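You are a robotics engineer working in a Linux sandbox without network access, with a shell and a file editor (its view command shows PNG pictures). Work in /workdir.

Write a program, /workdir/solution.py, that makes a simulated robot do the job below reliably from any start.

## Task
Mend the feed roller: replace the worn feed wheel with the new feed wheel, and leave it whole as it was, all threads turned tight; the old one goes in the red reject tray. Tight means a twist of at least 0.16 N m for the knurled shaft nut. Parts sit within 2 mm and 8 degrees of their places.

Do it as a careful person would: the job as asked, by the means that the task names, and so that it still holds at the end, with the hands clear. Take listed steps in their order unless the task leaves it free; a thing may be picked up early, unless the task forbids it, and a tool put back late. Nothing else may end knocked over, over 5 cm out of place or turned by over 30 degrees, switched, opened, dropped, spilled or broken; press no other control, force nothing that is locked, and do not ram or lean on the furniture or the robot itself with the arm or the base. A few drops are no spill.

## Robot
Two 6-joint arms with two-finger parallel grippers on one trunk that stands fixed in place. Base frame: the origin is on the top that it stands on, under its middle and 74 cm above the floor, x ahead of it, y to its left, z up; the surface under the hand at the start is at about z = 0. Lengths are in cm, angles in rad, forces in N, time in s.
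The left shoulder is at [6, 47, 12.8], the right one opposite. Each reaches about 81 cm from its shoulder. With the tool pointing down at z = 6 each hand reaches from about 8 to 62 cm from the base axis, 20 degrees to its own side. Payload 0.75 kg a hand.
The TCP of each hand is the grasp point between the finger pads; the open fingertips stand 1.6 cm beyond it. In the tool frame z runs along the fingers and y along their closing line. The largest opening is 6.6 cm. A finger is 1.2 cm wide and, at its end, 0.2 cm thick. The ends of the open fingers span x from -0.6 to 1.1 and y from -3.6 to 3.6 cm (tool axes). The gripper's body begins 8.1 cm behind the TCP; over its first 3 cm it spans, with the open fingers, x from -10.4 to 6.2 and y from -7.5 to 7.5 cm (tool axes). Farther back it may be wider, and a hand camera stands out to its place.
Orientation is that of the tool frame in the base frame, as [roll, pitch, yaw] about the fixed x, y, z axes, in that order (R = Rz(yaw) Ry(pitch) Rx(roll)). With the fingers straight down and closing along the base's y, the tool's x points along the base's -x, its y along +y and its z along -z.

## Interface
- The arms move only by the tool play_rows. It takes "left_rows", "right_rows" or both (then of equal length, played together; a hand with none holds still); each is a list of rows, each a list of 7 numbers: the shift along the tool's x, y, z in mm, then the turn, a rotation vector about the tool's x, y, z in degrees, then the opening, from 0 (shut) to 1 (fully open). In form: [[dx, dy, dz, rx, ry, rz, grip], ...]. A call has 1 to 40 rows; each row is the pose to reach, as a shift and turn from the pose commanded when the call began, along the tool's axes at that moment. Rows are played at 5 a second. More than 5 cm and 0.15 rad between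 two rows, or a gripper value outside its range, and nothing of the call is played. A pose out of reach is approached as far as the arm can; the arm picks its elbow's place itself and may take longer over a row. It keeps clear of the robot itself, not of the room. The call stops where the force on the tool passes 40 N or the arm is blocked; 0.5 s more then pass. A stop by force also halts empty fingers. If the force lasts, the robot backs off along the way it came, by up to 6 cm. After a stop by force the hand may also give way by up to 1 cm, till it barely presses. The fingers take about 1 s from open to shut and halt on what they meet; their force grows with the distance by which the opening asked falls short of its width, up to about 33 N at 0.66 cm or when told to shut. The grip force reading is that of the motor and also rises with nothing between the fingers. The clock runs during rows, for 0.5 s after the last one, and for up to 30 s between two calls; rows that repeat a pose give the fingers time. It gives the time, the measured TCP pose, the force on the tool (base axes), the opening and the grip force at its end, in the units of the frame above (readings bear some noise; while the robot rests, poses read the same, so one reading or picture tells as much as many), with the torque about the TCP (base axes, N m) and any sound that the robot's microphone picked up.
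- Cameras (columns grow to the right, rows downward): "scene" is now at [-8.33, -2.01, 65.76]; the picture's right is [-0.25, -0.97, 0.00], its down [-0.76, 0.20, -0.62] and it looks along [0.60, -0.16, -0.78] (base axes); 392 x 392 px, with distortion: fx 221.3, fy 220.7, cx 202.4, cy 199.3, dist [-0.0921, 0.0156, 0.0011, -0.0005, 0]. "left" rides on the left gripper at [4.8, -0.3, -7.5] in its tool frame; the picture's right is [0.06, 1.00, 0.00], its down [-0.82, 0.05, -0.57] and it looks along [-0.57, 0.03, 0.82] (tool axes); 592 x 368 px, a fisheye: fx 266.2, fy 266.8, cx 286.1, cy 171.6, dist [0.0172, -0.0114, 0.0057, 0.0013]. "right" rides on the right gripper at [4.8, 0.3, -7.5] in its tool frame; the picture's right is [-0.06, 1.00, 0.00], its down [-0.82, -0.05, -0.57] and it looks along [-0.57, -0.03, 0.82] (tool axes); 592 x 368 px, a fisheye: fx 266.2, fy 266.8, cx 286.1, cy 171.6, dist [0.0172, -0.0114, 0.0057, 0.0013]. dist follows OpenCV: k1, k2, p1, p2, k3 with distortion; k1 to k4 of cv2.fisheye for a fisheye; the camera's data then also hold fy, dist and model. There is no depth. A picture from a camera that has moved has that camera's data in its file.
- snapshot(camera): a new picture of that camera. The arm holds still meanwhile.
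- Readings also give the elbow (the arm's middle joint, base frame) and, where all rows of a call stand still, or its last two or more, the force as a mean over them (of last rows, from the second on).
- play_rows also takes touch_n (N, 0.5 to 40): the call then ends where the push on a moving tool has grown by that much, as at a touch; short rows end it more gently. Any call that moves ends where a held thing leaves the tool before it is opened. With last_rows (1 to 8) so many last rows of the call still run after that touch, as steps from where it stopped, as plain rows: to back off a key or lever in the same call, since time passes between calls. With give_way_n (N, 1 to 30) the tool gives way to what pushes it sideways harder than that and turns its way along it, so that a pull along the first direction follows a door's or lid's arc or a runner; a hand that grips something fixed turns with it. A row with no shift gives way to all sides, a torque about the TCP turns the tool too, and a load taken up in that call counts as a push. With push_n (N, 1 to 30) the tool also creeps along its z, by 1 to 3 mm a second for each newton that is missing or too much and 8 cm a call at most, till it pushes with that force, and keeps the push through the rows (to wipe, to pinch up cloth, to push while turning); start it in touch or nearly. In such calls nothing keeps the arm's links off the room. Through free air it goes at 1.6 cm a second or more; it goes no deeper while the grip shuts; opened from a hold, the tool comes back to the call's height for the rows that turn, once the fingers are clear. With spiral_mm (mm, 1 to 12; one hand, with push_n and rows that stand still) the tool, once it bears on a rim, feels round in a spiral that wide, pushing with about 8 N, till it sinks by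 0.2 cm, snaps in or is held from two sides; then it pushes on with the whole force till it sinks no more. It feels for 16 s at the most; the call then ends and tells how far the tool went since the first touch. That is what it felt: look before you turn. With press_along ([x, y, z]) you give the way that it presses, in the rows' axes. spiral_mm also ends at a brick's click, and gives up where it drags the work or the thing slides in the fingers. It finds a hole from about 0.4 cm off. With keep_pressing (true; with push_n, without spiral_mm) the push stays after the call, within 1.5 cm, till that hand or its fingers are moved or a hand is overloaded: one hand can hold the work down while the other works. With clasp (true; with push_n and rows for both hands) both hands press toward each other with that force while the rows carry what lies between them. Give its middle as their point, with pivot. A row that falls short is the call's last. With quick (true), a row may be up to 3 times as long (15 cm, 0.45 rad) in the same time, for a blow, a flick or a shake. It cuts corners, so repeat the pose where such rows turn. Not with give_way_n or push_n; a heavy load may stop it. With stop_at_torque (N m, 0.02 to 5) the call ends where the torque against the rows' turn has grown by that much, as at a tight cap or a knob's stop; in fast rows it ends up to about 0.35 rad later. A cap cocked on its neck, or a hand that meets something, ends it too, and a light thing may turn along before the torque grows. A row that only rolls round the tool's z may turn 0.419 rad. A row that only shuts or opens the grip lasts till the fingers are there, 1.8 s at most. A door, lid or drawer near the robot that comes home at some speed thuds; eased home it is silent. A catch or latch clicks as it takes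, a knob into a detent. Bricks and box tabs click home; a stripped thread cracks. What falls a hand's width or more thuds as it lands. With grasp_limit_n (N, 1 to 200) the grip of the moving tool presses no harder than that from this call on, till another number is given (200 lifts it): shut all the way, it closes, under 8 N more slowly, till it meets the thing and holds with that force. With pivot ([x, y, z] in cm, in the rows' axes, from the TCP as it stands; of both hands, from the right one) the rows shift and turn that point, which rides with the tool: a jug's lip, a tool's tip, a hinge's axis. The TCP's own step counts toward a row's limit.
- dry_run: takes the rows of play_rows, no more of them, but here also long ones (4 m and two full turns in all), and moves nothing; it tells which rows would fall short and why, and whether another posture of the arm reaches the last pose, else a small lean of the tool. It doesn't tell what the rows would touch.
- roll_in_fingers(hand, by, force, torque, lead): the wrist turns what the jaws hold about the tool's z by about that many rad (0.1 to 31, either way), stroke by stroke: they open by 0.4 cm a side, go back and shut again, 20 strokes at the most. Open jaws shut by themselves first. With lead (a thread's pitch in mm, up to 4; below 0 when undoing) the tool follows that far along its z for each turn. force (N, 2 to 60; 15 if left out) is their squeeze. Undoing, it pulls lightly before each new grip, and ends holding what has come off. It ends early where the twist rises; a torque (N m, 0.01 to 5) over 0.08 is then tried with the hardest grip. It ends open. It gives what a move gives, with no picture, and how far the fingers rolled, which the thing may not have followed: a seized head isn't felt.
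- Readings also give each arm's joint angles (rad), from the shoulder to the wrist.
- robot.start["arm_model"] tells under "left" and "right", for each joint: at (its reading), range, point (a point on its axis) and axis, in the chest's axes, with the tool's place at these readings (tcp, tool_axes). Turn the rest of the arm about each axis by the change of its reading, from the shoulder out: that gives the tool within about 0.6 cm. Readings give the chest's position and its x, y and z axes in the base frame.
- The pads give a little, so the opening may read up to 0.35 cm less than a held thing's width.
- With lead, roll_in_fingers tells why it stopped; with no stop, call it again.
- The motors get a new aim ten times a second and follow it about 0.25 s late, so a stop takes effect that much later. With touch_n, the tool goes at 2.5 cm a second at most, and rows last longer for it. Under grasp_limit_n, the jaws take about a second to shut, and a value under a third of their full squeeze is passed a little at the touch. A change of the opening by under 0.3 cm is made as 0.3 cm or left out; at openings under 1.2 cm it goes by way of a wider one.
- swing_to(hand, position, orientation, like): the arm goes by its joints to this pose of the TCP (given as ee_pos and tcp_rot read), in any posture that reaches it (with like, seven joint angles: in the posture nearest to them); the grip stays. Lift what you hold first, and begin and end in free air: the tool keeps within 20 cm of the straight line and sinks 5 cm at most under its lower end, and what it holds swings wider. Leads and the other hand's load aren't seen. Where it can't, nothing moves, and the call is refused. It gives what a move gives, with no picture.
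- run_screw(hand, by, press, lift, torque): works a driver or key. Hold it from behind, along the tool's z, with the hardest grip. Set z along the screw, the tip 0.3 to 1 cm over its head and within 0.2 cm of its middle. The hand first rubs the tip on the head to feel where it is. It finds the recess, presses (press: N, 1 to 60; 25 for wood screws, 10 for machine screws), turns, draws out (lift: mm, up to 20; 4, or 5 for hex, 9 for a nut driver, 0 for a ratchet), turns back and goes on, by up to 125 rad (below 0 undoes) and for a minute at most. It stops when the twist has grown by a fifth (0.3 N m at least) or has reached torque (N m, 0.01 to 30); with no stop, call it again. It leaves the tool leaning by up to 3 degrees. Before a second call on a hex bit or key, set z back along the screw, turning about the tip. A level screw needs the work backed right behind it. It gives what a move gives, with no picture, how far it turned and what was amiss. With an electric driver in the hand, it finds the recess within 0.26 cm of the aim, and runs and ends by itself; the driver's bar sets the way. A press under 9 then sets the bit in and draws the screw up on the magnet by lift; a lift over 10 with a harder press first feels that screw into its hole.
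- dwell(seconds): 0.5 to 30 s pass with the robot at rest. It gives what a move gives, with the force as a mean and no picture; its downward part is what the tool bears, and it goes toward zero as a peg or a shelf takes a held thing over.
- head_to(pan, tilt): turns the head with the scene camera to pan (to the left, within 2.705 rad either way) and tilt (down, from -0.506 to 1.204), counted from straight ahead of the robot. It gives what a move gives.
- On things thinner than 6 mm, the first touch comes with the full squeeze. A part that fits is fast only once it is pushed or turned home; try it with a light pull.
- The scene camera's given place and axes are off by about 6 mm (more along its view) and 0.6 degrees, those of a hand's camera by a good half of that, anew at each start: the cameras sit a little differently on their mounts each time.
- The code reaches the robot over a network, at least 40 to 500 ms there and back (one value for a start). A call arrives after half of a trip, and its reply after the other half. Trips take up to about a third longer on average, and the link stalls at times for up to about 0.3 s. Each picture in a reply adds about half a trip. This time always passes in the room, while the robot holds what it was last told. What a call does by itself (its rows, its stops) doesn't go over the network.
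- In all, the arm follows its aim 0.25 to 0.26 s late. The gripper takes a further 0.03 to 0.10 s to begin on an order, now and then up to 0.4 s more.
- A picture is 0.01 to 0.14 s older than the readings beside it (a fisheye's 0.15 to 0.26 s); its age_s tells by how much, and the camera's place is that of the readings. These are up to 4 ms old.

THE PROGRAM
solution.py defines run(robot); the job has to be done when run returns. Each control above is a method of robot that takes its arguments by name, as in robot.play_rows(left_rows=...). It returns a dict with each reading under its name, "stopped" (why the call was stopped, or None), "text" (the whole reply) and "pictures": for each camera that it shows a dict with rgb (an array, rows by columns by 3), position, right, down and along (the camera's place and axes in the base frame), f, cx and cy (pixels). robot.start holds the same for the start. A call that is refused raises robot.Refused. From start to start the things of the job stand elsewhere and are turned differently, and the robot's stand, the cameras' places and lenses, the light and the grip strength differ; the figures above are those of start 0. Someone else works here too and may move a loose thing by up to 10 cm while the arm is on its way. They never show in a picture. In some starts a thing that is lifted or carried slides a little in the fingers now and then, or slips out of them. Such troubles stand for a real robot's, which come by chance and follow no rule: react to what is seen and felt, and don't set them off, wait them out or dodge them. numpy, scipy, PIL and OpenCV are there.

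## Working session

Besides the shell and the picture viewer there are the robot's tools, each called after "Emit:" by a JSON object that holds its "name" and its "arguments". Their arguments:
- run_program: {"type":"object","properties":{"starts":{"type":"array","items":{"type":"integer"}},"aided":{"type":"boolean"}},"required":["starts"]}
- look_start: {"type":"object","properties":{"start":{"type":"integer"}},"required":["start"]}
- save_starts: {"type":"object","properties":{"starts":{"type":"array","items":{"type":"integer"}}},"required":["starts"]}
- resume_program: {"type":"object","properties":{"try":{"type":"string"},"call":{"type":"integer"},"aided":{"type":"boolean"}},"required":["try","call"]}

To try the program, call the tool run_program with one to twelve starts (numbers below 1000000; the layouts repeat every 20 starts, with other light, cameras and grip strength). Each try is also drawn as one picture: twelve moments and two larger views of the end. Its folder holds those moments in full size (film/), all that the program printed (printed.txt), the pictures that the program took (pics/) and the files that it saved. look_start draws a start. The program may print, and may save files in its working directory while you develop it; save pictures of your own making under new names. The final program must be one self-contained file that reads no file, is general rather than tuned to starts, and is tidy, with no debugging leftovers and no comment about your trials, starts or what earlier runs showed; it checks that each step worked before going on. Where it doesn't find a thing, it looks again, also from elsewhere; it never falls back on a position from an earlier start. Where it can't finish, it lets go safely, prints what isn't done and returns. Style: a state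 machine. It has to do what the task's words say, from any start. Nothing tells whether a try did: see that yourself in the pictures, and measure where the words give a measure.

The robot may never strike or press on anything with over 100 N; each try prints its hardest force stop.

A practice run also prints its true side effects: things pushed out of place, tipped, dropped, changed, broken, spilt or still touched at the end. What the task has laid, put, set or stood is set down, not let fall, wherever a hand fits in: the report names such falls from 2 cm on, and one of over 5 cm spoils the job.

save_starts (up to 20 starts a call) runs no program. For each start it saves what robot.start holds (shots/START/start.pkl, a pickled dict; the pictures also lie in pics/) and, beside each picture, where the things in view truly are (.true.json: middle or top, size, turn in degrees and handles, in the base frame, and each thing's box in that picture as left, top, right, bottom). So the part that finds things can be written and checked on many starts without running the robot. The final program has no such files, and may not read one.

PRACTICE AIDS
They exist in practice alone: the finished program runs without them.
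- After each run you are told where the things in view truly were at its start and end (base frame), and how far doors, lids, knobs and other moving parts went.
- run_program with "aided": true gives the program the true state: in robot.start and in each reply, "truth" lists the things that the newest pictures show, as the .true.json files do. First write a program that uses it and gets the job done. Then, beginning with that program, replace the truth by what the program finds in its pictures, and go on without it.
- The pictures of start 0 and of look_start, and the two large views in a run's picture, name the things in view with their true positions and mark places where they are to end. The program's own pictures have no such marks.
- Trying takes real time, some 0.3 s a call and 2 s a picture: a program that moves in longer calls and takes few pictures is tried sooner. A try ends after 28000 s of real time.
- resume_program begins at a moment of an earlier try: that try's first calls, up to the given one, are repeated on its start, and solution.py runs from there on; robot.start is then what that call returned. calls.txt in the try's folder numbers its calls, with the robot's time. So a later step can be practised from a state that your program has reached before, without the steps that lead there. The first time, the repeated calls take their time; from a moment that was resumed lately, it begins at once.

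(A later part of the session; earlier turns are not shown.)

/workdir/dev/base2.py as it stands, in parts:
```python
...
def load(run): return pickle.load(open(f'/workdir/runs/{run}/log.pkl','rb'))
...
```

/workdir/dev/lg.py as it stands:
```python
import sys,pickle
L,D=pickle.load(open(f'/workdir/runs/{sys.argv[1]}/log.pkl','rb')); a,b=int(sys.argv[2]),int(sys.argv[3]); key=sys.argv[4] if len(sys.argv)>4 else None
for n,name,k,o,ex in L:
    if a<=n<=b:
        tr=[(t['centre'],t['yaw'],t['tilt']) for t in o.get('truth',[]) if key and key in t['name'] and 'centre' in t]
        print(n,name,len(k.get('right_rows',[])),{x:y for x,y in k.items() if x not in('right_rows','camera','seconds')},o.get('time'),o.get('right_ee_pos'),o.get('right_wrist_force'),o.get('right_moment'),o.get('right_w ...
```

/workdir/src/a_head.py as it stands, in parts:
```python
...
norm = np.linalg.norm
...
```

Emit:
{"name": "run_program", "arguments": {"starts": [100,101,102,103,104,106,108,110,113,115,116,117], "aided": true}}

```text
start 100: the program ran to its end; ended at 833 s after 363 calls; force stops 0; side effects: none; picture: runs/025_start100/film.png
truly, at the start (base frame, cm): feed wheel middle [39.6, -14.5, 5.6], turned -90.0 degrees; wheel spacer middle [39.6, -14.5, 7.6], turned -90.0 degrees; feed wheel middle [31.3, -21.6, 1.2], turned 110.0 degrees; wheel spacer middle [39.6, -14.5, 11.6], turned -90.0 degrees; feed wheel middle [39.6, -14.5, 13.6], turned -90.0 degrees; ball bearing middle [39.6, -14.5, 15.4], turned -90.0 degrees; chain sprocket middle [39.6, -14.5, 16.8], turned -90.0 degrees; knurled shaft nut middle [39.6, -14.5, 18.3], turned -90.0 degrees; worn feed wheel middle [39.6, -14.5, 9.6], turned -90.0 degrees; rail thumb nut middle [28.6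, 41.5, 2.7], turned -90.0 degrees; terminal rail middle [34.1, 39.0, 3.1], turned -90.0 degrees; rail thumb nut middle [28.6, 36.5, 2.7], turned -90.0 degrees; housing end plate middle [40.6, 39.0, 3.4], turned -90.0 degrees; cable grommet middle [23.9, 34.0, 2.7], turned -90.0 degrees; housing parts board middle [35.1, 39.0, 1.3], turned -90.0 degrees; rail spacer middle [28.6, 31.5, 2.4], turned -90.0 degrees
truly, at the end (base frame, cm): feed wheel middle [39.6, -14.5, 5.6], turned -90.0 degrees; wheel spacer middle [39.6, -14.5, 7.6], turned -90.0 degrees; feed wheel middle [39.6, -14.5, 9.6], turned -90.0 degrees; wheel spacer middle [39.6, -14.5, 11.6], turned -71.0 degrees; feed wheel middle [39.6, -14.5, 13.6], turned -90.0 degrees; ball bearing middle [39.6, -14.5, 15.4], turned -72.0 degrees; chain sprocket middle [39.6, -14.5, 16.8], turned -90.0 degrees; knurled shaft nut middle [39.6, -14.5, 18.3], turned 71.0 degrees; worn feed wheel middle [51.4, -0.4, 1.6], turned 94.0 degrees; rail thumb nut middle [28.6, 41.5, 2.7], turned -90.0 degrees; terminal rail middle [34.1, 39.0, 3.1], turned -90.0 degrees; rail thumb nut middle [28.6, 36.5, 2.7], turned -90.0 degrees; housing end plate middle [40.6, 39.0, 3.4], turned -90.0 degrees; cable grommet middle [23.9, 34.0, 2.7], turned -90.0 degrees; housing parts board middle [35.1, 39.0, 1.3], turned -90.0 degrees; housing end plate middle [46.1, 39.0, 3.4], turned -90.0 degrees
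truly, parts that move: housing front flange turns from 0 (shut) to 110 (open) degrees: -0 at the start, -0 to -0 on the way, -0 at the end; housing rear flange turns from 0 (shut) to 110 (open) degrees: -0 at the start, -0 to -0 on the way, -0 at the end
The roller is mended.
calls 363 t=833.3 real=1005

start 101: the program ran to its end; ended at 772 s after 385 calls; force stops 0; side effects: none; picture: runs/025_start101/film.png
truly, at the start (base frame, cm): feed wheel middle [39.6, -14.5, 5.6], turned -90.0 degrees; wheel spacer middle [39.6, -14.5, 7.6], turned -90.0 degrees; feed wheel middle [29.0, -17.7, 1.2], turned 5.0 degrees; wheel spacer middle [39.6, -14.5, 11.6], turned -90.0 degrees; feed wheel middle [39.6, -14.5, 13.6], turned -90.0 degrees; ball bearing middle [39.6, -14.5, 15.4], turned -90.0 degrees; chain sprocket middle [39.6, -14.5, 16.8], turned -90.0 degrees; knurled shaft nut middle [39.6, -14.5, 18.3], turned -90.0 degrees; worn feed wheel middle [39.6, -14.5, 9.6], turned -90.0 degrees; red reject tray top [50.6, -0.5, 0.4], turned -90.0 degrees; rail thumb nut middle [28.6, 41.5, 2.7], turned -90.0 degrees; terminal rail middle [34.1, 39.0, 3.1], turned -90.0 degrees; rail thumb nut middle [28.6, 36.5, 2.7], turned -90.0 degrees; housing end plate middle [40.6, 39.0, 3.4], turned -90.0 degrees; cable grommet middle [23.9, 34.0, 2.7], turned -90.0 degrees; housing parts board middle [35.1, 39.0, 1.3], turned -90.0 degrees
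truly, at the end (base frame, cm): feed wheel middle [39.6, -14.5, 5.6], turned -90.0 degrees; wheel spacer middle [39.6, -14.5, 7.6], turned -90.0 degrees; feed wheel middle [39.6, -14.5, 9.6], turned -151.0 degrees; wheel spacer middle [39.6, -14.5, 11.6], turned -57.0 degrees; feed wheel middle [39.6, -14.5, 13.6], turned -92.0 degrees; ball bearing middle [39.6, -14.5, 15.4], turned -38.0 degrees; chain sprocket middle [39.6, -14.5, 16.8], turned -90.0 degrees; knurled shaft nut middle [39.6, -14.5, 18.3], turned 72.0 degrees; worn feed wheel middle [50.7, -0.7, 1.6], turned -49.0 degrees; red reject tray top [50.6, -0.5, 0.4], turned -90.0 degrees; rail thumb nut middle [28.6, 41.5, 2.7], turned -90.0 degrees; terminal rail middle [34.1, 39.0, 3.1], turned -90.0 degrees; rail thumb nut middle [28.6, 36.5, 2.7], turned -90.0 degrees; housing end plate middle [40.6, 39.0, 3.4], turned -90.0 degrees; cable grommet middle [23.9, 34.0, 2.7], turned -90.0 degrees; housing parts board middle [35.1, 39.0, 1.3], turned -90.0 degrees
truly, parts that move: housing front flange turns from 0 (shut) to 110 (open) degrees: -0 at the start, -0 to -0 on the way, -0 at the end; housing rear flange turns from 0 (shut) to 110 (open) degrees: -0 at the start, -0 to -0 on the way, -0 at the end
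The roller is mended.
calls 385 t=772.1 real=945
  249:PUT_ON:the bearing slipped from the fingers
  264:PUT_ON:the bearing slipped from the fingers

start 102: the program ran to its end; ended at 810 s after 372 calls; force stops 0; side effects: none; picture: runs/025_start102/film.png
truly, at the start (base frame, cm): feed wheel middle [34.6, -19.5, 5.6], turned -90.0 degrees; wheel spacer middle [34.6, -19.5, 7.6], turned -90.0 degrees; feed wheel middle [33.3, -31.4, 1.2], turned -47.0 degrees; wheel spacer middle [34.6, -19.5, 11.6], turned -90.0 degrees; feed wheel middle [34.6, -19.5, 13.6], turned -90.0 degrees; ball bearing middle [34.6, -19.5, 15.4], turned -90.0 degrees; chain sprocket middle [34.6, -19.5, 16.8], turned -90.0 degrees; knurled shaft nut middle [34.6, -19.5, 18.3], turned -90.0 degrees; worn feed wheel middle [34.6, -19.5, 9.6], turned -90.0 degrees; red reject tray top [45.6, -5.5, 0.4], turned -90.0 degrees; housing end plate middle [35.6, 34.0, 3.4], turned -90.0 degrees; rail thumb nut middle [23.6, 36.5, 2.7], turned -90.0 degrees; terminal rail middle [29.1, 34.0, 3.1], turned -90.0 degrees; housing end plate middle [41.1, 34.0, 3.4], turned -90.0 degrees; rail thumb nut middle [23.6, 31.5, 2.7], turned -90.0 degrees; housing parts board middle [30.1, 34.0, 1.3], turned -90.0 degrees
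truly, at the end (base frame, cm): feed wheel middle [34.6, -19.5, 5.6], turned -90.0 degrees; wheel spacer middle [34.6, -19.5, 7.6], turned -90.0 degrees; feed wheel middle [34.6, -19.5, 9.6], turned 30.0 degrees; wheel spacer middle [34.6, -19.6, 11.6], turned -76.0 degrees; feed wheel middle [34.6, -19.5, 13.6], turned -150.0 degrees; ball bearing middle [34.6, -19.5, 15.4], turned -81.0 degrees; chain sprocket middle [34.6, -19.5, 16.8], turned -90.0 degrees; knurled shaft nut middle [34.6, -19.5, 18.3], turned 59.0 degrees; worn feed wheel middle [45.3, -5.6, 1.6], turned -108.0 degrees; red reject tray top [45.6, -5.5, 0.4], turned -90.0 degrees; housing end plate middle [35.6, 34.0, 3.4], turned -90.0 degrees; rail thumb nut middle [23.6, 36.5, 2.7], turned -90.0 degrees; terminal rail middle [29.1, 34.0, 3.1], turned -90.0 degrees; housing end plate middle [41.1, 34.0, 3.4], turned -90.0 degrees; rail thumb nut middle [23.6, 31.5, 2.7], turned -90.0 degrees; housing parts board middle [30.1, 34.0, 1.3], turned -90.0 degrees
truly, parts that move: housing rear flange turns from 0 (shut) to 110 (open) degrees: -0 at the start, -0 to -0 on the way, -0 at the end; housing front flange turns from 0 (shut) to 110 (open) degrees: -0 at the start, -0 to -0 on the way, -0 at the end
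The roller is mended.
calls 372 t=810.2 real=974
  78:UNSCREW:the nut slipped from the fingers
  228:FETCH:the feed wheel is no longer where it was

start 103: the program ran to its end; ended at 765 s after 350 calls; force stops 0; side effects: none; picture: runs/025_start103/film.png
truly, at the start (base frame, cm): feed wheel middle [39.6, -14.5, 5.6], turned -90.0 degrees; wheel spacer middle [39.6, -14.5, 7.6], turned -90.0 degrees; feed wheel middle [49.0, -21.0, 1.2], turned 57.0 degrees; feed wheel middle [39.6, -14.5, 13.6], turned -90.0 degrees; chain sprocket middle [39.6, -14.5, 16.8], turned -90.0 degrees; knurled shaft nut middle [39.6, -14.5, 18.3], turned -90.0 degrees; worn feed wheel middle [39.6, -14.5, 9.6], turned -90.0 degrees; red reject tray top [50.6, -0.5, 0.4], turned -90.0 degrees; rail thumb nut middle [28.6, 41.5, 2.7], turned -90.0 degrees; terminal rail middle [34.1, 39.0, 3.1], turned -90.0 degrees; rail thumb nut middle [28.6, 36.5, 2.7], turned -90.0 degrees; housing end plate middle [40.6, 39.0, 3.4], turned -90.0 degrees; cable grommet middle [23.9, 34.0, 2.7], turned -90.0 degrees; housing parts board middle [35.1, 39.0, 1.3], turned -90.0 degrees; housing end plate middle [46.1, 39.0, 3.4], turned -90.0 degrees; rail spacer middle [28.6, 31.5, 2.4], turned -90.0 degrees
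truly, at the end (base frame, cm): feed wheel middle [39.6, -14.5, 5.6], turned -90.0 degrees; wheel spacer middle [39.6, -14.5, 7.6], turned -90.0 degrees; feed wheel middle [39.6, -14.5, 9.6], turned -31.0 degrees; feed wheel middle [39.6, -14.5, 13.6], turned -90.0 degrees; chain sprocket middle [39.6, -14.5, 16.8], turned -90.0 degrees; knurled shaft nut middle [39.6, -14.5, 18.3], turned 70.0 degrees; worn feed wheel middle [51.0, -0.6, 1.6], turned 92.0 degrees; red reject tray top [50.7, -0.5, 0.4], turned -90.0 degrees; rail thumb nut middle [28.6, 41.5, 2.7], turned -90.0 degrees; terminal rail middle [34.1, 39.0, 3.1], turned -90.0 degrees; housing end plate middle [40.6, 39.0, 3.4], turned -90.0 degrees; rail thumb nut middle [28.6, 36.5, 2.7], turned -90.0 degrees; cable grommet middle [23.9, 34.0, 2.7], turned -90.0 degrees; housing parts board middle [35.1, 39.0, 1.3], turned -90.0 degrees; housing end plate middle [46.1, 39.0, 3.4], turned -90.0 degrees; rail spacer middle [28.6, 31.5, 2.4], turned -90.0 degrees
truly, parts that move: housing front flange turns from 0 (shut) to 110 (open) degrees: -0 at the start, -0 to -0 on the way, -0 at the end; housing rear flange turns from 0 (shut) to 110 (open) degrees: -0 at the start, -0 to -0 on the way, -0 at the end
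The roller is mended.
calls 350 t=765.0 real=989

start 104: the program ran to its end; ended at 886 s after 363 calls; force stops 0; side effects: none; picture: runs/025_start104/film.png
truly, at the start (base frame, cm): feed wheel middle [39.6, -14.5, 5.6], turned -90.0 degrees; wheel spacer middle [39.6, -14.5, 7.6], turned -90.0 degrees; feed wheel middle [48.7, -19.9, 1.2], turned -42.0 degrees; wheel spacer middle [39.6, -14.5, 11.6], turned -90.0 degrees; feed wheel middle [39.6, -14.5, 13.6], turned -90.0 degrees; chain sprocket middle [39.6, -14.5, 16.8], turned -90.0 degrees; knurled shaft nut middle [39.6, -14.5, 18.3], turned -90.0 degrees; worn feed wheel middle [39.6, -14.5, 9.6], turned -90.0 degrees; red reject tray top [50.6, -0.5, 0.4], turned -90.0 degrees; rail thumb nut middle [28.6, 41.5, 2.7], turned -90.0 degrees; terminal rail middle [34.1, 39.0, 3.1], turned -90.0 degrees; rail thumb nut middle [28.6, 36.5, 2.7], turned -90.0 degrees; housing end plate middle [40.6, 39.0, 3.4], turned -90.0 degrees; housing parts board middle [35.1, 39.0, 1.3], turned -90.0 degrees; cable grommet middle [23.9, 34.0, 2.7], turned -90.0 degrees; rail spacer middle [28.6, 31.5, 2.4], turned -90.0 degrees
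truly, at the end (base frame, cm): feed wheel middle [39.6, -14.5, 5.6], turned -90.0 degrees; wheel spacer middle [39.6, -14.5, 7.6], turned -90.0 degrees; feed wheel middle [39.6, -14.5, 9.6], turned -90.0 degrees; wheel spacer middle [39.6, -14.5, 11.6], turned -77.0 degrees; feed wheel middle [39.6, -14.5, 13.6], turned -91.0 degrees; ball bearing middle [39.6, -14.5, 15.4], turned -76.0 degrees; chain sprocket middle [50.5, -49.7, 0.8], turned -173.0 degrees; knurled shaft nut middle [28.4, -8.3, 0.7], turned -88.0 degrees; worn feed wheel middle [51.3, -0.4, 1.6], turned 86.0 degrees; red reject tray top [50.6, -0.5, 0.4], turned -90.0 degrees; rail thumb nut middle [28.6, 41.5, 2.7], turned -90.0 degrees; terminal rail middle [34.1, 39.0, 3.1], turned -90.0 degrees; rail thumb nut middle [28.6, 36.5, 2.7], turned -90.0 degrees; housing end plate middle [40.6, 39.0, 3.4], turned -90.0 degrees; housing parts board middle [35.1, 39.0, 1.3], turned -90.0 degrees; cable grommet middle [23.9, 34.0, 2.7], turned -90.0 degrees
truly, parts that move: housing front flange turns from 0 (shut) to 110 (open) degrees: -0 at the start, -0 to -0 on the way, -0 at the end; housing rear flange turns from 0 (shut) to 110 (open) degrees: -0 at the start, -0 to -0 on the way, -0 at the end
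Not done: the sprocket is not home on the shaft; the nut is not home on the shaft. Last setback: the sprocket is no longer where it was.
calls 363 t=886.0 real=1055
  108:PARK:the sprocket slipped from the fingers
  208:FETCH:the feed wheel slipped from the fingers
  308:FETCH:the sprocket is no longer where it was
  316:FETCH:the sprocket is no longer where it was
  324:FETCH:the sprocket is no longer where it was
  331:FETCH:the sprocket is no longer where it was
  339:FETCH:the sprocket is no longer where it was
  348:FETCH:the sprocket is no longer where it was
  355:FETCH:the sprocket is no longer where it was
  362:FETCH:the sprocket is no longer where it was

start 106: the program ran to its end; ended at 857 s after 381 calls; force stops 0; side effects: none; picture: runs/025_start106/film.png
truly, at the start (base frame, cm): feed wheel middle [39.6, -14.5, 5.6], turned -90.0 degrees; wheel spacer middle [39.6, -14.5, 7.6], turned -90.0 degrees; feed wheel middle [34.6, -3.1, 1.2], turned 138.0 degrees; wheel spacer middle [39.6, -14.5, 11.6], turned -90.0 degrees; feed wheel middle [39.6, -14.5, 13.6], turned -90.0 degrees; chain sprocket middle [39.6, -14.5, 16.8], turned -90.0 degrees; knurled shaft nut middle [39.6, -14.5, 18.3], turned -90.0 degrees; worn feed wheel middle [39.6, -14.5, 9.6], turned -90.0 degrees; red reject tray top [42.2, -29.9, 0.4], turned -166.0 degrees; rail thumb nut middle [28.6, 41.5, 2.7], turned -90.0 degrees; terminal rail middle [34.1, 39.0, 3.1], turned -90.0 degrees; rail thumb nut middle [28.6, 36.5, 2.7], turned -90.0 degrees; housing end plate middle [40.6, 39.0, 3.4], turned -90.0 degrees; housing parts board middle [35.1, 39.0, 1.3], turned -90.0 degrees; cable grommet middle [23.9, 34.0, 2.7], turned -90.0 degrees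; housing end plate middle [46.1, 39.0, 3.4], turned -90.0 degrees
truly, at the end (base frame, cm): feed wheel middle [39.6, -14.5, 5.6], turned -90.0 degrees; wheel spacer middle [39.6, -14.5, 7.6], turned -90.0 degrees; feed wheel middle [39.6, -14.5, 9.6], turned 90.0 degrees; wheel spacer middle [39.6, -14.5, 11.6], turned -75.0 degrees; feed wheel middle [39.6, -14.5, 13.6], turned -91.0 degrees; chain sprocket middle [39.6, -14.5, 16.8], turned -90.0 degrees; knurled shaft nut middle [39.6, -14.5, 18.3], turned 69.0 degrees; worn feed wheel middle [42.0, -30.0, 1.6], turned -9.0 degrees; red reject tray top [42.2, -29.9, 0.4], turned -166.0 degrees; rail thumb nut middle [28.6, 41.5, 2.7], turned -90.0 degrees; terminal rail middle [34.1, 39.0, 3.1], turned -90.0 degrees; housing end plate middle [40.6, 39.0, 3.4], turned -90.0 degrees; rail thumb nut middle [28.6, 36.5, 2.7], turned -90.0 degrees; housing parts board middle [35.1, 39.0, 1.3], turned -90.0 degrees; cable grommet middle [23.9, 34.0, 2.7], turned -90.0 degrees; housing end plate middle [46.1, 39.0, 3.4], turned -90.0 degrees
truly, parts that move: housing front flange turns from 0 (shut) to 110 (open) degrees: -0 at the start, -0 to -0 on the way, -0 at the end; housing rear flange turns from 0 (shut) to 110 (open) degrees: -0 at the start, -0 to -0 on the way, -0 at the end
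The roller is mended.
calls 381 t=856.5 real=1008
  184:FETCH:the feed wheel is no longer where it was

start 108: the program ran to its end; ended at 746 s after 364 calls; force stops 0; side effects: none; picture: runs/025_start108/film.png
truly, at the start (base frame, cm): feed wheel middle [39.6, -14.5, 5.6], turned -90.0 degrees; wheel spacer middle [39.6, -14.5, 7.6], turned -90.0 degrees; feed wheel middle [43.1, -3.5, 1.2], turned 111.0 degrees; wheel spacer middle [39.6, -14.5, 11.6], turned -90.0 degrees; feed wheel middle [39.6, -14.5, 13.6], turned -90.0 degrees; ball bearing middle [39.6, -14.5, 15.4], turned -90.0 degrees; chain sprocket middle [39.6, -14.5, 16.8], turned -90.0 degrees; knurled shaft nut middle [39.6, -14.5, 18.3], turned -90.0 degrees; worn feed wheel middle [39.6, -14.5, 9.6], turned -90.0 degrees; red reject tray top [44.9, -28.3, 0.4], turned -63.0 degrees; rail thumb nut middle [28.6, 41.5, 2.7], turned -90.0 degrees; terminal rail middle [34.1, 39.0, 3.1], turned -90.0 degrees; rail thumb nut middle [28.6, 36.5, 2.7], turned -90.0 degrees; housing end plate middle [40.6, 39.0, 3.4], turned -90.0 degrees; cable grommet middle [23.9, 34.0, 2.7], turned -90.0 degrees; housing parts board middle [35.1, 39.0, 1.3], turned -90.0 degrees
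truly, at the end (base frame, cm): feed wheel middle [39.6, -14.5, 5.6], turned -90.0 degrees; wheel spacer middle [39.6, -14.5, 7.6], turned -90.0 degrees; feed wheel middle [39.6, -14.5, 9.6], turned 90.0 degrees; wheel spacer middle [39.6, -14.5, 11.6], turned -81.0 degrees; feed wheel middle [39.6, -14.5, 13.6], turned -90.0 degrees; ball bearing middle [39.6, -14.5, 15.4], turned -77.0 degrees; chain sprocket middle [39.6, -14.5, 16.8], turned -90.0 degrees; knurled shaft nut middle [39.6, -14.5, 18.3], turned 72.0 degrees; worn feed wheel middle [44.9, -28.4, 1.6], turned 92.0 degrees; red reject tray top [44.9, -28.3, 0.4], turned -63.0 degrees; rail thumb nut middle [28.6, 41.5, 2.7], turned -90.0 degrees; terminal rail middle [34.1, 39.0, 3.1], turned -90.0 degrees; rail thumb nut middle [28.6, 36.5, 2.7], turned -90.0 degrees; housing end plate middle [40.6, 39.0, 3.4], turned -90.0 degrees; cable grommet middle [23.9, 34.0, 2.7], turned -90.0 degrees; housing parts board middle [35.1, 39.0, 1.3], turned -90.0 degrees
truly, parts that move: housing rear flange turns from 0 (shut) to 110 (open) degrees: -0 at the start, -0 to -0 on the way, -0 at the end; housing front flange turns from 0 (shut) to 110 (open) degrees: -0 at the start, -0 to -0 on the way, -0 at the end
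The roller is mended.
calls 364 t=745.7 real=961

start 110: the program ran to its end; ended at 782 s after 379 calls; force stops 0; side effects: none; picture: runs/025_start110/film.png
truly, at the start (base frame, cm): feed wheel middle [39.6, -14.5, 5.6], turned -90.0 degrees; wheel spacer middle [39.6, -14.5, 7.6], turned -90.0 degrees; feed wheel middle [37.2, -24.0, 1.2], turned -42.0 degrees; wheel spacer middle [39.6, -14.5, 11.6], turned -90.0 degrees; feed wheel middle [39.6, -14.5, 13.6], turned -90.0 degrees; ball bearing middle [39.6, -14.5, 15.4], turned -90.0 degrees; chain sprocket middle [39.6, -14.5, 16.8], turned -90.0 degrees; knurled shaft nut middle [39.6, -14.5, 18.3], turned -90.0 degrees; worn feed wheel middle [39.6, -14.5, 9.6], turned -90.0 degrees; red reject tray top [50.6, -0.5, 0.4], turned -90.0 degrees; rail thumb nut middle [28.6, 41.5, 2.7], turned -90.0 degrees; terminal rail middle [34.1, 39.0, 3.1], turned -90.0 degrees; rail thumb nut middle [28.6, 36.5, 2.7], turned -90.0 degrees; housing end plate middle [40.6, 39.0, 3.4], turned -90.0 degrees; cable grommet middle [23.9, 34.0, 2.7], turned -90.0 degrees; housing parts board middle [35.1, 39.0, 1.3], turned -90.0 degrees
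truly, at the end (base frame, cm): feed wheel middle [39.6, -14.5, 5.6], turned -90.0 degrees; wheel spacer middle [39.6, -14.5, 7.6], turned -90.0 degrees; feed wheel middle [39.6, -14.5, 9.6], turned 89.0 degrees; wheel spacer middle [39.5, -14.5, 11.6], turned -85.0 degrees; feed wheel middle [39.6, -14.5, 13.6], turned -90.0 degrees; ball bearing middle [39.6, -14.5, 15.4], turned -74.0 degrees; chain sprocket middle [39.6, -14.5, 16.8], turned -90.0 degrees; knurled shaft nut middle [39.6, -14.5, 18.3], turned 67.0 degrees; worn feed wheel middle [50.7, -0.7, 1.6], turned -69.0 degrees; red reject tray top [50.6, -0.5, 0.4], turned -90.0 degrees; rail thumb nut middle [28.6, 41.5, 2.7], turned -90.0 degrees; terminal rail middle [34.1, 39.0, 3.1], turned -90.0 degrees; rail thumb nut middle [28.6, 36.5, 2.7], turned -90.0 degrees; housing end plate middle [40.6, 39.0, 3.4], turned -90.0 degrees; cable grommet middle [23.9, 34.0, 2.7], turned -90.0 degrees; housing parts board middle [35.1, 39.0, 1.3], turned -90.0 degrees
truly, parts that move: housing front flange turns from 0 (shut) to 110 (open) degrees: -0 at the start, -0 to -0 on the way, -0 at the end; housing rear flange turns from 0 (shut) to 110 (open) degrees: -0 at the start, -0 to -0 on the way, -0 at the end
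The roller is mended.
calls 379 t=782.2 real=960

start 113: the program ran to its end; ended at 829 s after 382 calls; force stops 0; side effects: none; picture: runs/025_start113/film.png
truly, at the start (base frame, cm): feed wheel middle [39.6, -14.5, 5.6], turned -90.0 degrees; wheel spacer middle [39.6, -14.5, 7.6], turned -90.0 degrees; feed wheel middle [50.7, -14.1, 1.2], turned 126.0 degrees; wheel spacer middle [39.6, -14.5, 11.6], turned -90.0 degrees; feed wheel middle [39.6, -14.5, 13.6], turned -90.0 degrees; chain sprocket middle [39.6, -14.5, 16.8], turned -90.0 degrees; knurled shaft nut middle [39.6, -14.5, 18.3], turned -90.0 degrees; worn feed wheel middle [39.6, -14.5, 9.6], turned -90.0 degrees; red reject tray top [50.6, -0.5, 0.4], turned -90.0 degrees; rail thumb nut middle [28.6, 41.5, 2.7], turned -90.0 degrees; terminal rail middle [34.1, 39.0, 3.1], turned -90.0 degrees; rail thumb nut middle [28.6, 36.5, 2.7], turned -90.0 degrees; housing end plate middle [40.6, 39.0, 3.4], turned -90.0 degrees; cable grommet middle [23.9, 34.0, 2.7], turned -90.0 degrees; housing parts board middle [35.1, 39.0, 1.3], turned -90.0 degrees; housing end plate middle [46.1, 39.0, 3.4], turned -90.0 degrees
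truly, at the end (base frame, cm): feed wheel middle [39.6, -14.5, 5.6], turned -90.0 degrees; wheel spacer middle [39.6, -14.4, 7.6], turned -90.0 degrees; feed wheel middle [39.6, -14.5, 9.6], turned 150.0 degrees; wheel spacer middle [39.6, -14.5, 11.6], turned -82.0 degrees; feed wheel middle [39.6, -14.5, 13.6], turned -91.0 degrees; chain sprocket middle [39.6, -14.5, 16.8], turned -90.0 degrees; knurled shaft nut middle [39.6, -14.5, 18.3], turned 72.0 degrees; worn feed wheel middle [50.9, -0.7, 1.6], turned 91.0 degrees; red reject tray top [50.6, -0.5, 0.4], turned -90.0 degrees; rail thumb nut middle [28.6, 41.5, 2.7], turned -90.0 degrees; terminal rail middle [34.1, 39.0, 3.1], turned -90.0 degrees; rail thumb nut middle [28.6, 36.5, 2.7], turned -90.0 degrees; housing end plate middle [40.6, 39.0, 3.4], turned -90.0 degrees; cable grommet middle [23.9, 34.0, 2.7], turned -90.0 degrees; housing parts board middle [35.1, 39.0, 1.3], turned -90.0 degrees; housing end plate middle [46.1, 39.0, 3.4], turned -90.0 degrees
truly, parts that move: housing front flange turns from 0 (shut) to 110 (open) degrees: -0 at the start, -0 to -0 on the way, -0 at the end; housing rear flange turns from 0 (shut) to 110 (open) degrees: -0 at the start, -0 to -0 on the way, -0 at the end
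The roller is mended.
calls 382 t=828.8 real=1010

start 115: the program ran to its end; ended at 833 s after 388 calls; force stops 0; side effects: none; picture: runs/025_start115/film.png
truly, at the start (base frame, cm): feed wheel middle [39.6, -14.5, 5.6], turned -90.0 degrees; wheel spacer middle [39.6, -14.5, 7.6], turned -90.0 degrees; feed wheel middle [29.9, -5.6, 1.2], turned -168.0 degrees; feed wheel middle [39.6, -14.5, 13.6], turned -90.0 degrees; chain sprocket middle [39.6, -14.5, 16.8], turned -90.0 degrees; knurled shaft nut middle [39.6, -14.5, 18.3], turned -90.0 degrees; worn feed wheel middle [39.6, -14.5, 9.6], turned -90.0 degrees; red reject tray top [50.6, -0.5, 0.4], turned -90.0 degrees; rail thumb nut middle [28.6, 41.5, 2.7], turned -90.0 degrees; terminal rail middle [34.1, 39.0, 3.1], turned -90.0 degrees; rail thumb nut middle [28.6, 36.5, 2.7], turned -90.0 degrees; housing end plate middle [40.6, 39.0, 3.4], turned -90.0 degrees; cable grommet middle [23.9, 34.0, 2.7], turned -90.0 degrees; housing parts board middle [35.1, 39.0, 1.3], turned -90.0 degrees; housing end plate middle [46.1, 39.0, 3.4], turned -90.0 degrees; rail spacer middle [28.6, 31.5, 2.4], turned -90.0 degrees
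truly, at the end (base frame, cm): feed wheel middle [39.6, -14.5, 5.6], turned -90.0 degrees; wheel spacer middle [39.6, -14.5, 7.6], turned -90.0 degrees; feed wheel middle [39.6, -14.5, 9.6], turned 151.0 degrees; feed wheel middle [39.6, -14.5, 13.6], turned -90.0 degrees; chain sprocket middle [39.6, -14.5, 16.8], turned -91.0 degrees; knurled shaft nut middle [39.6, -14.5, 18.3], turned 66.0 degrees; worn feed wheel middle [51.3, -0.3, 1.6], turned 87.0 degrees; red reject tray top [50.6, -0.4, 0.4], turned -90.0 degrees; rail thumb nut middle [28.6, 41.5, 2.7], turned -90.0 degrees; terminal rail middle [34.1, 39.0, 3.1], turned -90.0 degrees; rail thumb nut middle [28.6, 36.5, 2.7], turned -90.0 degrees; housing end plate middle [40.6, 39.0, 3.4], turned -90.0 degrees; cable grommet middle [23.9, 34.0, 2.7], turned -90.0 degrees; housing parts board middle [35.1, 39.0, 1.3], turned -90.0 degrees; housing end plate middle [46.1, 39.0, 3.4], turned -90.0 degrees; rail spacer middle [28.6, 31.5, 2.4], turned -90.0 degrees
truly, parts that move: housing front flange turns from 0 (shut) to 110 (open) degrees: -0 at the start, -0 to -0 on the way, -0 at the end; housing rear flange turns from 0 (shut) to 110 (open) degrees: -0 at the start, -0 to -0 on the way, -0 at the end
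The roller is mended.
calls 388 t=832.7 real=1029

start 116: the program ran to its end; ended at 819 s after 381 calls; force stops 0; side effects: none; picture: runs/025_start116/film.png
truly, at the start (base frame, cm): feed wheel middle [39.6, -14.5, 5.6], turned -90.0 degrees; wheel spacer middle [39.6, -14.5, 7.6], turned -90.0 degrees; feed wheel middle [25.0, -24.8, 1.2], turned 113.0 degrees; feed wheel middle [39.6, -14.5, 13.6], turned -90.0 degrees; chain sprocket middle [39.6, -14.5, 16.8], turned -90.0 degrees; knurled shaft nut middle [39.6, -14.5, 18.3], turned -90.0 degrees; worn feed wheel middle [39.6, -14.5, 9.6], turned -90.0 degrees; red reject tray top [50.6, -0.5, 0.4], turned -90.0 degrees; rail thumb nut middle [28.6, 41.5, 2.7], turned -90.0 degrees; terminal rail middle [34.1, 39.0, 3.1], turned -90.0 degrees; housing end plate middle [40.6, 39.0, 3.4], turned -90.0 degrees; rail thumb nut middle [28.6, 36.5, 2.7], turned -90.0 degrees; housing parts board middle [35.1, 39.0, 1.3], turned -90.0 degrees; cable grommet middle [23.9, 34.0, 2.7], turned -90.0 degrees; housing end plate middle [46.1, 39.0, 3.4], turned -90.0 degrees; rail spacer middle [28.6, 31.5, 2.4], turned -90.0 degrees
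truly, at the end (base frame, cm): feed wheel middle [39.6, -14.5, 5.6], turned -90.0 degrees; wheel spacer middle [39.6, -14.5, 7.6], turned -90.0 degrees; feed wheel middle [39.6, -14.5, 9.6], turned 91.0 degrees; feed wheel middle [39.6, -14.5, 13.6], turned -91.0 degrees; chain sprocket middle [39.6, -14.5, 16.8], turned -89.0 degrees; knurled shaft nut middle [39.6, -14.5, 18.3], turned 70.0 degrees; worn feed wheel middle [51.0, -0.3, 1.6], turned -65.0 degrees; red reject tray top [50.6, -0.5, 0.4], turned -90.0 degrees; rail thumb nut middle [28.6, 41.5, 2.7], turned -90.0 degrees; terminal rail middle [34.1, 39.0, 3.1], turned -90.0 degrees; housing end plate middle [40.6, 39.0, 3.4], turned -90.0 degrees; rail thumb nut middle [28.6, 36.5, 2.7], turned -90.0 degrees; housing parts board middle [35.1, 39.0, 1.3], turned -90.0 degrees; cable grommet middle [23.9, 34.0, 2.7], turned -90.0 degrees; housing end plate middle [46.1, 39.0, 3.4], turned -90.0 degrees; rail spacer middle [28.6, 31.5, 2.4], turned -90.0 degrees
truly, parts that move: housing front flange turns from 0 (shut) to 110 (open) degrees: -0 at the start, -0 to -0 on the way, -0 at the end; housing rear flange turns from 0 (shut) to 110 (open) degrees: -0 at the start, -0 to -0 on the way, -0 at the end
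The roller is mended.
calls 381 t=819.3 real=986

start 117: the program ran to its end; ended at 786 s after 363 calls; force stops 0; side effects: none; picture: runs/025_start117/film.png
truly, at the start (base frame, cm): feed wheel middle [39.6, -14.5, 5.6], turned -90.0 degrees; wheel spacer middle [39.6, -14.5, 7.6], turned -90.0 degrees; feed wheel middle [39.7, -31.2, 1.2], turned 87.0 degrees; wheel spacer middle [39.6, -14.5, 11.6], turned -90.0 degrees; feed wheel middle [39.6, -14.5, 13.6], turned -90.0 degrees; chain sprocket middle [39.6, -14.5, 16.8], turned -90.0 degrees; knurled shaft nut middle [39.6, -14.5, 18.3], turned -90.0 degrees; worn feed wheel middle [39.6, -14.5, 9.6], turned -90.0 degrees; red reject tray top [50.6, -0.5, 0.4], turned -90.0 degrees; rail thumb nut middle [28.6, 41.5, 2.7], turned -90.0 degrees; terminal rail middle [34.1, 39.0, 3.1], turned -90.0 degrees; rail thumb nut middle [28.6, 36.5, 2.7], turned -90.0 degrees; housing end plate middle [40.6, 39.0, 3.4], turned -90.0 degrees; cable grommet middle [23.9, 34.0, 2.7], turned -90.0 degrees; housing parts board middle [35.1, 39.0, 1.3], turned -90.0 degrees; housing end plate middle [46.1, 39.0, 3.4], turned -90.0 degrees
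truly, at the end (base frame, cm): feed wheel middle [39.6, -14.5, 5.6], turned -90.0 degrees; wheel spacer middle [39.6, -14.5, 7.6], turned -90.0 degrees; feed wheel middle [39.6, -14.5, 9.6], turned 90.0 degrees; wheel spacer middle [39.6, -14.4, 11.6], turned -82.0 degrees; feed wheel middle [39.6, -14.5, 13.6], turned -90.0 degrees; chain sprocket middle [39.6, -14.5, 16.8], turned -90.0 degrees; knurled shaft nut middle [39.6, -14.5, 18.3], turned 70.0 degrees; worn feed wheel middle [51.1, -0.6, 1.6], turned 93.0 degrees; red reject tray top [50.6, -0.5, 0.4], turned -90.0 degrees; rail thumb nut middle [28.6, 41.5, 2.7], turned -90.0 degrees; terminal rail middle [34.1, 39.0, 3.1], turned -90.0 degrees; rail thumb nut middle [28.6, 36.5, 2.7], turned -90.0 degrees; housing end plate middle [40.6, 39.0, 3.4], turned -90.0 degrees; cable grommet middle [23.9, 34.0, 2.7], turned -90.0 degrees; housing parts board middle [35.1, 39.0, 1.3], turned -90.0 degrees; rail spacer middle [28.6, 31.5, 2.4], turned -90.0 degrees
truly, parts that move: housing front flange turns from 0 (shut) to 110 (open) degrees: -0 at the start, -0 to -0 on the way, -0 at the end; housing rear flange turns from 0 (shut) to 110 (open) degrees: -0 at the start, -0 to -0 on the way, -0 at the end
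The roller is mended.
calls 363 t=785.4 real=991
```

```bash
cd /workdir && awk '($1>=100 && $1<=135) || ($1>=300 && $1<=332)' runs/025_start104/dev.txt | cut -c1-230; python3 dev/lg.py 025_start104 106 112 sprocket | cut -c1-330
```

```text
103   fits nut ['0.73/35/0.73/L1.00'] [-11.18   6.22   0.66] yaw -126.9 tilt 0.1 err [ 0.02  0.02 -0.04] yawerr 0.0 ttilt 0
103 == TAKE_OFF the sprocket t=267.1 real=542
106   shut F [3.4, 4.2, -0.1] Mz 0.02 w 2.88 
107 == PARK the sprocket t=277.1 real=548
107   plan [ 40.09 -27.97   2.45] turn 0 lean 0 cost 0.43 room 2.00
108   STOP stopped in row 7 (right hand): the held thing left the tool; the commanded pose is now the measured one
108   SOUND thud
108   end_hold part [  0.59 -11.36  22.04] yaw 19.9 tilt 0.4 F [-2.2, -1.8, -2.5] Mz 0.02 w 0.0 STOP err [-10.31  23.84  21.24] yawerr -77.1 ttilt 180
108 !! SETBACK the sprocket slipped from the fingers
108 == SEARCH the sprocket t=283.6 real=569
108   plan [ 34.78 -28.85  11.  ] turn 0 lean 0 cost 0.88 room 2.00
115   fits sprocket [] NONE
115   fits sprocket [] NONE
115   plan [ 34.78 -28.85  23.5 ] turn 0 lean 0 cost 1.88 room 2.00
118   plan [ 44.76 -49.6   23.5 ] turn 0 lean 0 cost 1.88 room 2.00
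121   fits sprocket ['0.69/100/0.69/L1.00', '0.69/100/0.69/L1.00'] [ 11.26 -35.24   1.  ] yaw -10.5 tilt 0.1 err [ 0.36 -0.04  0.2 ] yawerr 72.5 ttilt 180
121 == TAKE_OFF the bearing t=305.5 real=598
127   shut F [1.6, 2.2, 0.3] Mz 0.01 w 3.38 
128 == PARK the bearing t=321.3 real=607
128   plan [ 40.19 -27.86   1.84] turn -0 lean 0 cost 0.43 room 2.00
132   hold True [0.21 0.04 1.36] crooked 0.8 part [  0.75 -13.74   7.31] yaw 24.4 tilt 0.7 F [0.1, -0.3, 2.1] Mz -0.01 w 3.38  err [-0.05  0.06 -0.09] yawerr 0.0 ttilt 0
134   end_hold part [  0.77 -13.69   0.43] yaw 24.8 tilt 0.7 F [0.6, 0.9, 8.6] Mz 0.03 w 3.36  err [-0.03  0.01 -0.17] yawerr 0.0 ttilt 0
300   end_hold part [ 0.    0.09 15.3 ] yaw 14.1 tilt 0.2 F [-0.4, -0.2, 10.7] Mz 0.0 w 3.36  err [ 0.    0.09 -0.1 ] yawerr 0.0 ttilt 0
305   sight 0.73 99
305   fits bearing ['0.95/62/0.95/L0.99', '0.06/4/0.06/L0.31'] [-0.01  0.04 15.35] yaw 0.0 tilt 0.5 err [-0.01  0.04 -0.05] yawerr 0.0 ttilt 0
305 == FETCH the sprocket t=689.8 real=912
305   plan [ 49.82 -49.71   2.59] turn -161 lean 21 cost 1.81 room 2.00
308   fits sprocket ['0.29/41/0.29/L1.00'] NONE
308 !! SETBACK the sprocket is no longer where it was
308 == SEARCH the sprocket t=704.1 real=924
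308   plan [ 44.87 -51.23  23.5 ] turn 23 lean 0 cost 2.14 room 2.00
311   fits sprocket ['0.72/104/0.72/L1.00', '0.70/102/0.70/L1.00'] [ 11.26 -35.14   1.05] yaw -10.4 tilt 0.1 err [0.36 0.06 0.25] yawerr 72.6 ttilt 180
311 == FETCH the sprocket t=715.4 real=933
311   plan [ 49.8  -49.14   2.63] turn 168 lean 21 cost 1.53 room 2.00
316   fits sprocket ['0.28/41/0.28/L1.00'] NONE
316 !! SETBACK the sprocket is no longer where it was
316 == SEARCH the sprocket t=729.5 real=943
316   plan [ 46.21 -45.26  23.5 ] turn -46 lean 0 cost 2.04 room 2.00
320   fits sprocket ['0.86/124/0.86/L1.00', '0.86/124/0.86/L1.00'] [ 11.19 -35.48   1.08] yaw -10.6 tilt 0.1 err [ 0.29 -0.28  0.28] yawerr 72.4 ttilt 180
320 == FETCH the sprocket t=742.3 real=951
320   plan [ 49.74 -49.91   2.67] turn -161 lean 21 cost 1.50 room 2.00
324   fits sprocket ['0.32/45/0.32/L1.00'] NONE
324 !! SETBACK the sprocket is no longer where it was
324 == SEARCH the sprocket t=754.8 real=960
324   plan [ 44.78 -51.4   23.5 ] turn 23 lean 0 cost 2.51 room 2.00
327   fits sprocket ['0.70/101/0.70/L1.00', '0.70/101/0.70/L1.00'] [ 11.25 -35.12   1.02] yaw -10.5 tilt 0.1 err [0.35 0.08 0.22] yawerr 72.5 ttilt 180
327 == FETCH the sprocket t=766.1 real=970
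327   plan [ 49.79 -49.13   2.6 ] turn 168 lean 21 cost 1.22 room 2.00
331   fits sprocket ['0.30/42/0.30/L1.00'] NONE
331 !! SETBACK the sprocket is no longer where it was
331 == SEARCH the sprocket t=778.1 real=979
331   plan [ 46.2  -45.25  23.5 ] turn -46 lean 0 cost 2.40 room 2.00
106 play_rows 2 {} 274.9 [39.68, -14.3, 18.46] [3.4, 4.2, -0.1] [0.01, 0.04, 0.02] 2.88 33.5   [([39.6, -14.5, 16.8], -90.0, 0)]
107 play_rows 7 {} 277.1 [39.78, -14.33, 21.45] [-4.8, -4.4, -4.3] [0.13, -0.05, -0.03] 2.88 32.9   [([39.7, -14.6, 19.8], -90.0, 0)]
108 play_rows 13 {} 283.6 [40.29, -25.69, 23.7] [-2.2, -1.8, -2.5] [0.13, -0.08, 0.02] 0.0 21.1 stopped in row 7 (right hand): the held thing left the tool; the commanded pose is now the measured one {'heard': 'thud'} [([50.5, -49.7, 0.8], -173.0, 180)]
109 play_rows 2 {} 286.0 [40.3, -25.68, 23.73] [0.1, -1.1, -0.3] [0.03, -0.02, 0.0] 1.7 0.1   [([50.5, -49.7, 0.8], -173.0, 180)]
110 play_rows 1 {} 287.0 [40.34, -25.67, 23.72] [3.8, 1.8, 1.6] [-0.02, 0.09, 0.02] 1.7 0.1   [([50.5, -49.7, 0.8], -173.0, 180)]
111 swing_to 0 {'hand': 'right', 'position': [40.093242960574855, -25.823932416746008, 24.828569228824577], 'like': [0.562179828110338, 0.11095012410780578, 0.0, 1.3658690263312245, -0.01356154477920903, 1.6147122006125258, 0.04768290717629578], 'orientation': [-3.1305462795861363, 0.05147003847321319, -2.6280474727952585]} 288.
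112 play_rows 9 {} 290.6 [35.11, -28.9, 11.09] [0.6, 0.1, 3.0] [-0.03, 0.13, 0.0] 6.58 0.1   [([50.5, -49.7, 0.8], -173.0, 180)]
```

```bash
cd /workdir && cat > /tmp/slips.py <<'E'
import pickle,glob,sys,numpy as np
for r in sorted(glob.glob('/workdir/runs/0*/log.pkl')):
    if int(r.split('/')[-2][:3])<int(sys.argv[1]): continue
    try: L,D=pickle.load(open(r,'rb'))
    except Exception as e: continue
    prev=None
    for i,e in enumerate(L):
        n,name,k,o=e[:4]; ex=e[4] if len(e)>4 else {}
        if 'left the tool' in (o.get('stopped') or '') and prev:
            part=ex.get('part'); T0=[t for t in prev['truth'] if 'centre' in t]; 
            nxt=[x[3] for x in L[i:i+14] if 'truth' in x[3]]
            key={'nut':'shaft nut'}.get(part,part) if part else ''
            a=[t for t in T0 if key in t['name']]; a=min(a,key=lambda t:np.linalg.norm(np.array(t['centre'])-prev['right_ee_pos'])) if a else None
            def pick(T):
                c=[t for t in T if 'centre' in t and a and t['name']==a['name'] and not any(u['name']==t['name'] and np.allclose(u['centre'],t['centre'],atol=.3) and u is not a for u in T0)]
                return [(t['centre'],t['tilt']) for t in c]
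            rows=np.array(k.get('right_rows',[[0]*7]))
            print(r.split('/')[-2],n,ex.get('state'),part,'from',prev['right_ee_pos'],'stop',o['right_ee_pos'],o['stopped'][11:18],'/',len(rows),'->',pick(nxt[0]['truth']),pick(nxt[-1]['truth']) if pick(nxt[-1]['truth'])!=pick(nxt[0]['truth']) else '')
        if 'truth' in o and 'right_ee_pos' in o: prev=o
E
python3 /tmp/slips.py 16 | cut -c1-220
```

```text
021_start21 258 PUT_ON bearing from [42.61, -28.64, 4.91] stop [42.51, -28.57, 16.47] row 6 ( / 15 -> [([43.1, -26.5, 0.6], 0)] 
021_start22 301 SCREW_ON nut from [25.58, -11.49, 4.67] stop [25.2, -11.33, 12.75] row 4 ( / 18 -> [([25.0, -11.6, 0.7], 0)] 
021_start27 77 PARK nut from [39.85, -14.78, 22.55] stop [38.61, -27.09, 12.0] row 36  / 37 -> [([38.2, -26.5, 0.7], 180)] 
021_start28 241 FETCH bearing from [31.45, -26.59, 1.96] stop [31.39, -26.68, 5.03] row 3 ( / 3 -> [([31.4, -26.4, 0.6], 0)] [([31.6, -26.4, 3.7], 0)]
024_start27 412 PARK feed wheel from [41.03, -14.11, 19.97] stop [20.75, -21.25, 14.18] row 15  / 16 -> [([21.2, -19.4, 1.2], 0)] 
024_start27 507 PARK bearing from [28.53, -9.96, 3.09] stop [28.53, -9.97, 3.06] row 1 ( / 5 -> [([27.8, -10.1, 0.6], 0)] [([27.9, -10.0, 0.6], 0)]
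025_start101 249 PUT_ON bearing from [30.64, -26.94, 4.69] stop [31.27, -25.69, 23.84] row 9 ( / 16 -> [([30.8, -27.4, 0.6], 0)] 
025_start101 264 PUT_ON bearing from [30.35, -26.77, 4.78] stop [30.39, -26.74, 5.15] row 1 ( / 20 -> [([31.5, -27.1, 0.6], 0)] [([31.5, -27.1, 3.5], 0)]
025_start102 78 UNSCREW nut from [34.43, -19.53, 20.75] stop [34.48, -19.48, 21.73] row 2 ( / 2 -> [([34.6, -19.5, 19.0], 0)] [([34.6, -19.5, 20.1], 0)]
025_start104 108 PARK sprocket from [39.78, -14.33, 21.45] stop [40.29, -25.69, 23.7] row 7 ( / 13 -> [([50.5, -49.7, 0.8], 180)] 
025_start104 208 FETCH feed wheel from [48.64, -19.92, 2.4] stop [48.71, -20.01, 5.41] row 3 ( / 3 -> [([48.7, -20.1, 1.2], 0)] [([48.8, -20.1, 1.2], 0)]
```

View /workdir/runs/025_start104/film.png

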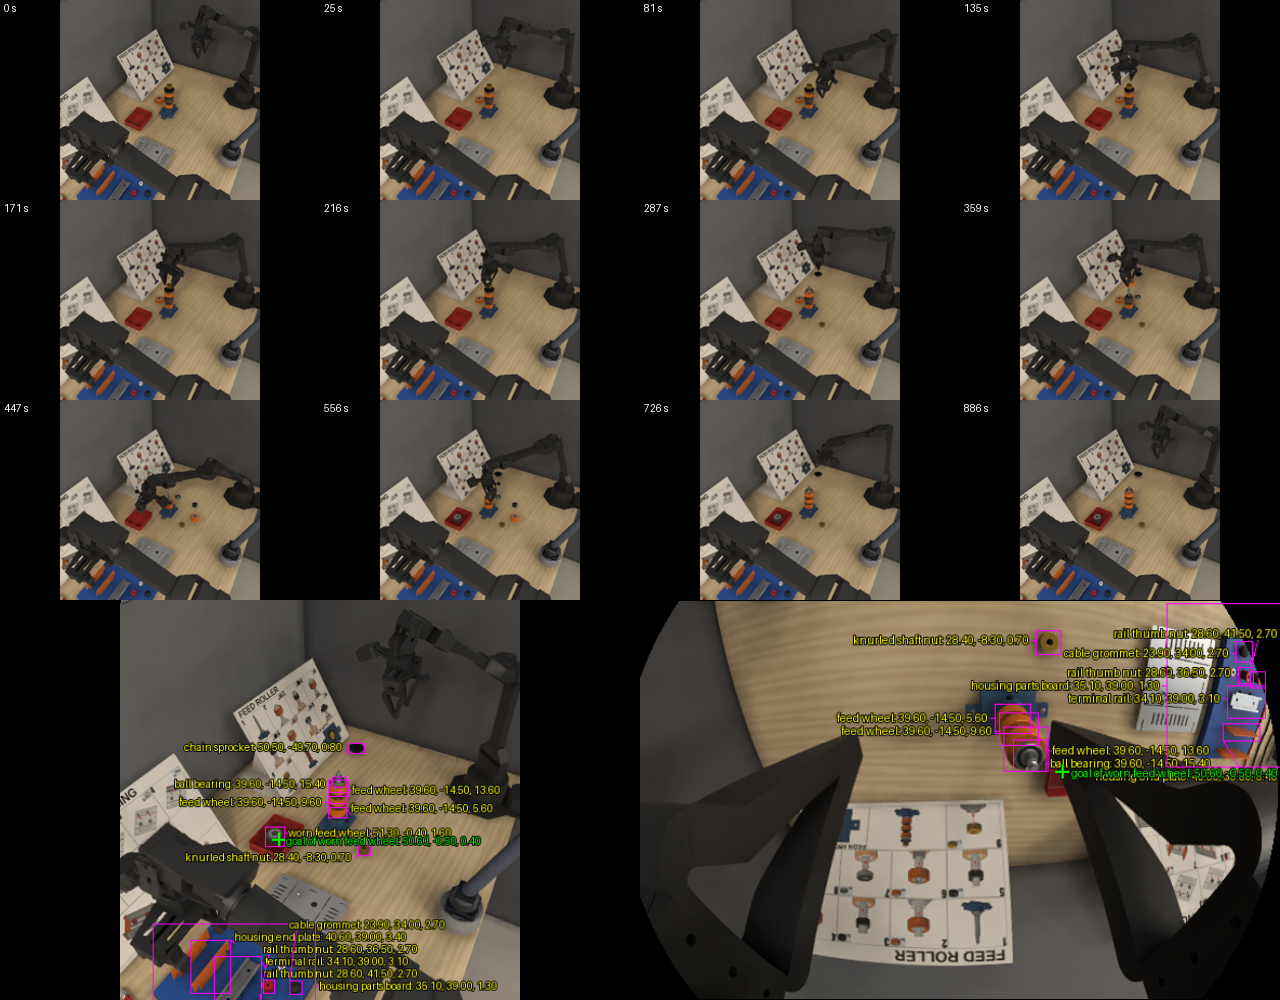

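```bash
cd /workdir && tail -5 runs/021_start27/printed.txt | cut -c1-200; python3 - <<'E'
import pickle
L,D=pickle.load(open('/workdir/runs/021_start27/log.pkl','rb'))
last=None
for e in L:
    n,name,k,o=e[:4]
    t=[(t['centre'],t['yaw'],t['tilt']) for t in o.get('truth',[]) if 'shaft nut' in t['name'] and 'centre' in t]
    if t and n>70 and (last is None or t[0][0]!=last[0][0]): print(n,e[4].get('state'),t)
    last=t or last
print(L[-1][0]); print([t for t in L[5][3]['truth'] if 'sprocket' in t['name']])
E
ls runs/021_start27 | head -20
```

```text
           ~~~~~~~~~~~~~~~~~~~~~~~~~~~~~~~~~~~~~~^^
  File "solution.py", line 1266, in fetch
    raise Stuck(f"the {kind.name} is gone")
sol.Stuck: the feed wheel is gone

73 UNSCREW [([39.6, -14.5, 19.1], 109.0, 0)]
74 UNSCREW [([39.4, -14.4, 19.5], 110.0, 0)]
75 UNSCREW [([39.4, -14.4, 20.0], 110.0, 0)]
76 UNSCREW [([39.5, -14.5, 21.3], 110.0, 1)]
77 PARK [([38.2, -26.5, 0.7], -90.0, 180)]
223
[{'name': 'chain sprocket', 'centre': [39.6, -14.5, 16.8], 'size': [5.5, 5.5, 1.6], 'yaw': -90.0, 'tilt': 0, 'foot_top_z': [16.0, 17.6]}]
bench.png
calls.txt
ck_0.pkl
ck_106.pkl
ck_117.pkl
ck_128.pkl
ck_138.pkl
ck_14.pkl
ck_144.pkl
ck_154.pkl
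ck_161.pkl
ck_175.pkl
ck_188.pkl
ck_200.pkl
ck_208.pkl
ck_219.pkl
ck_35.pkl
ck_76.pkl
ck_78.pkl
ck_83.pkl
```

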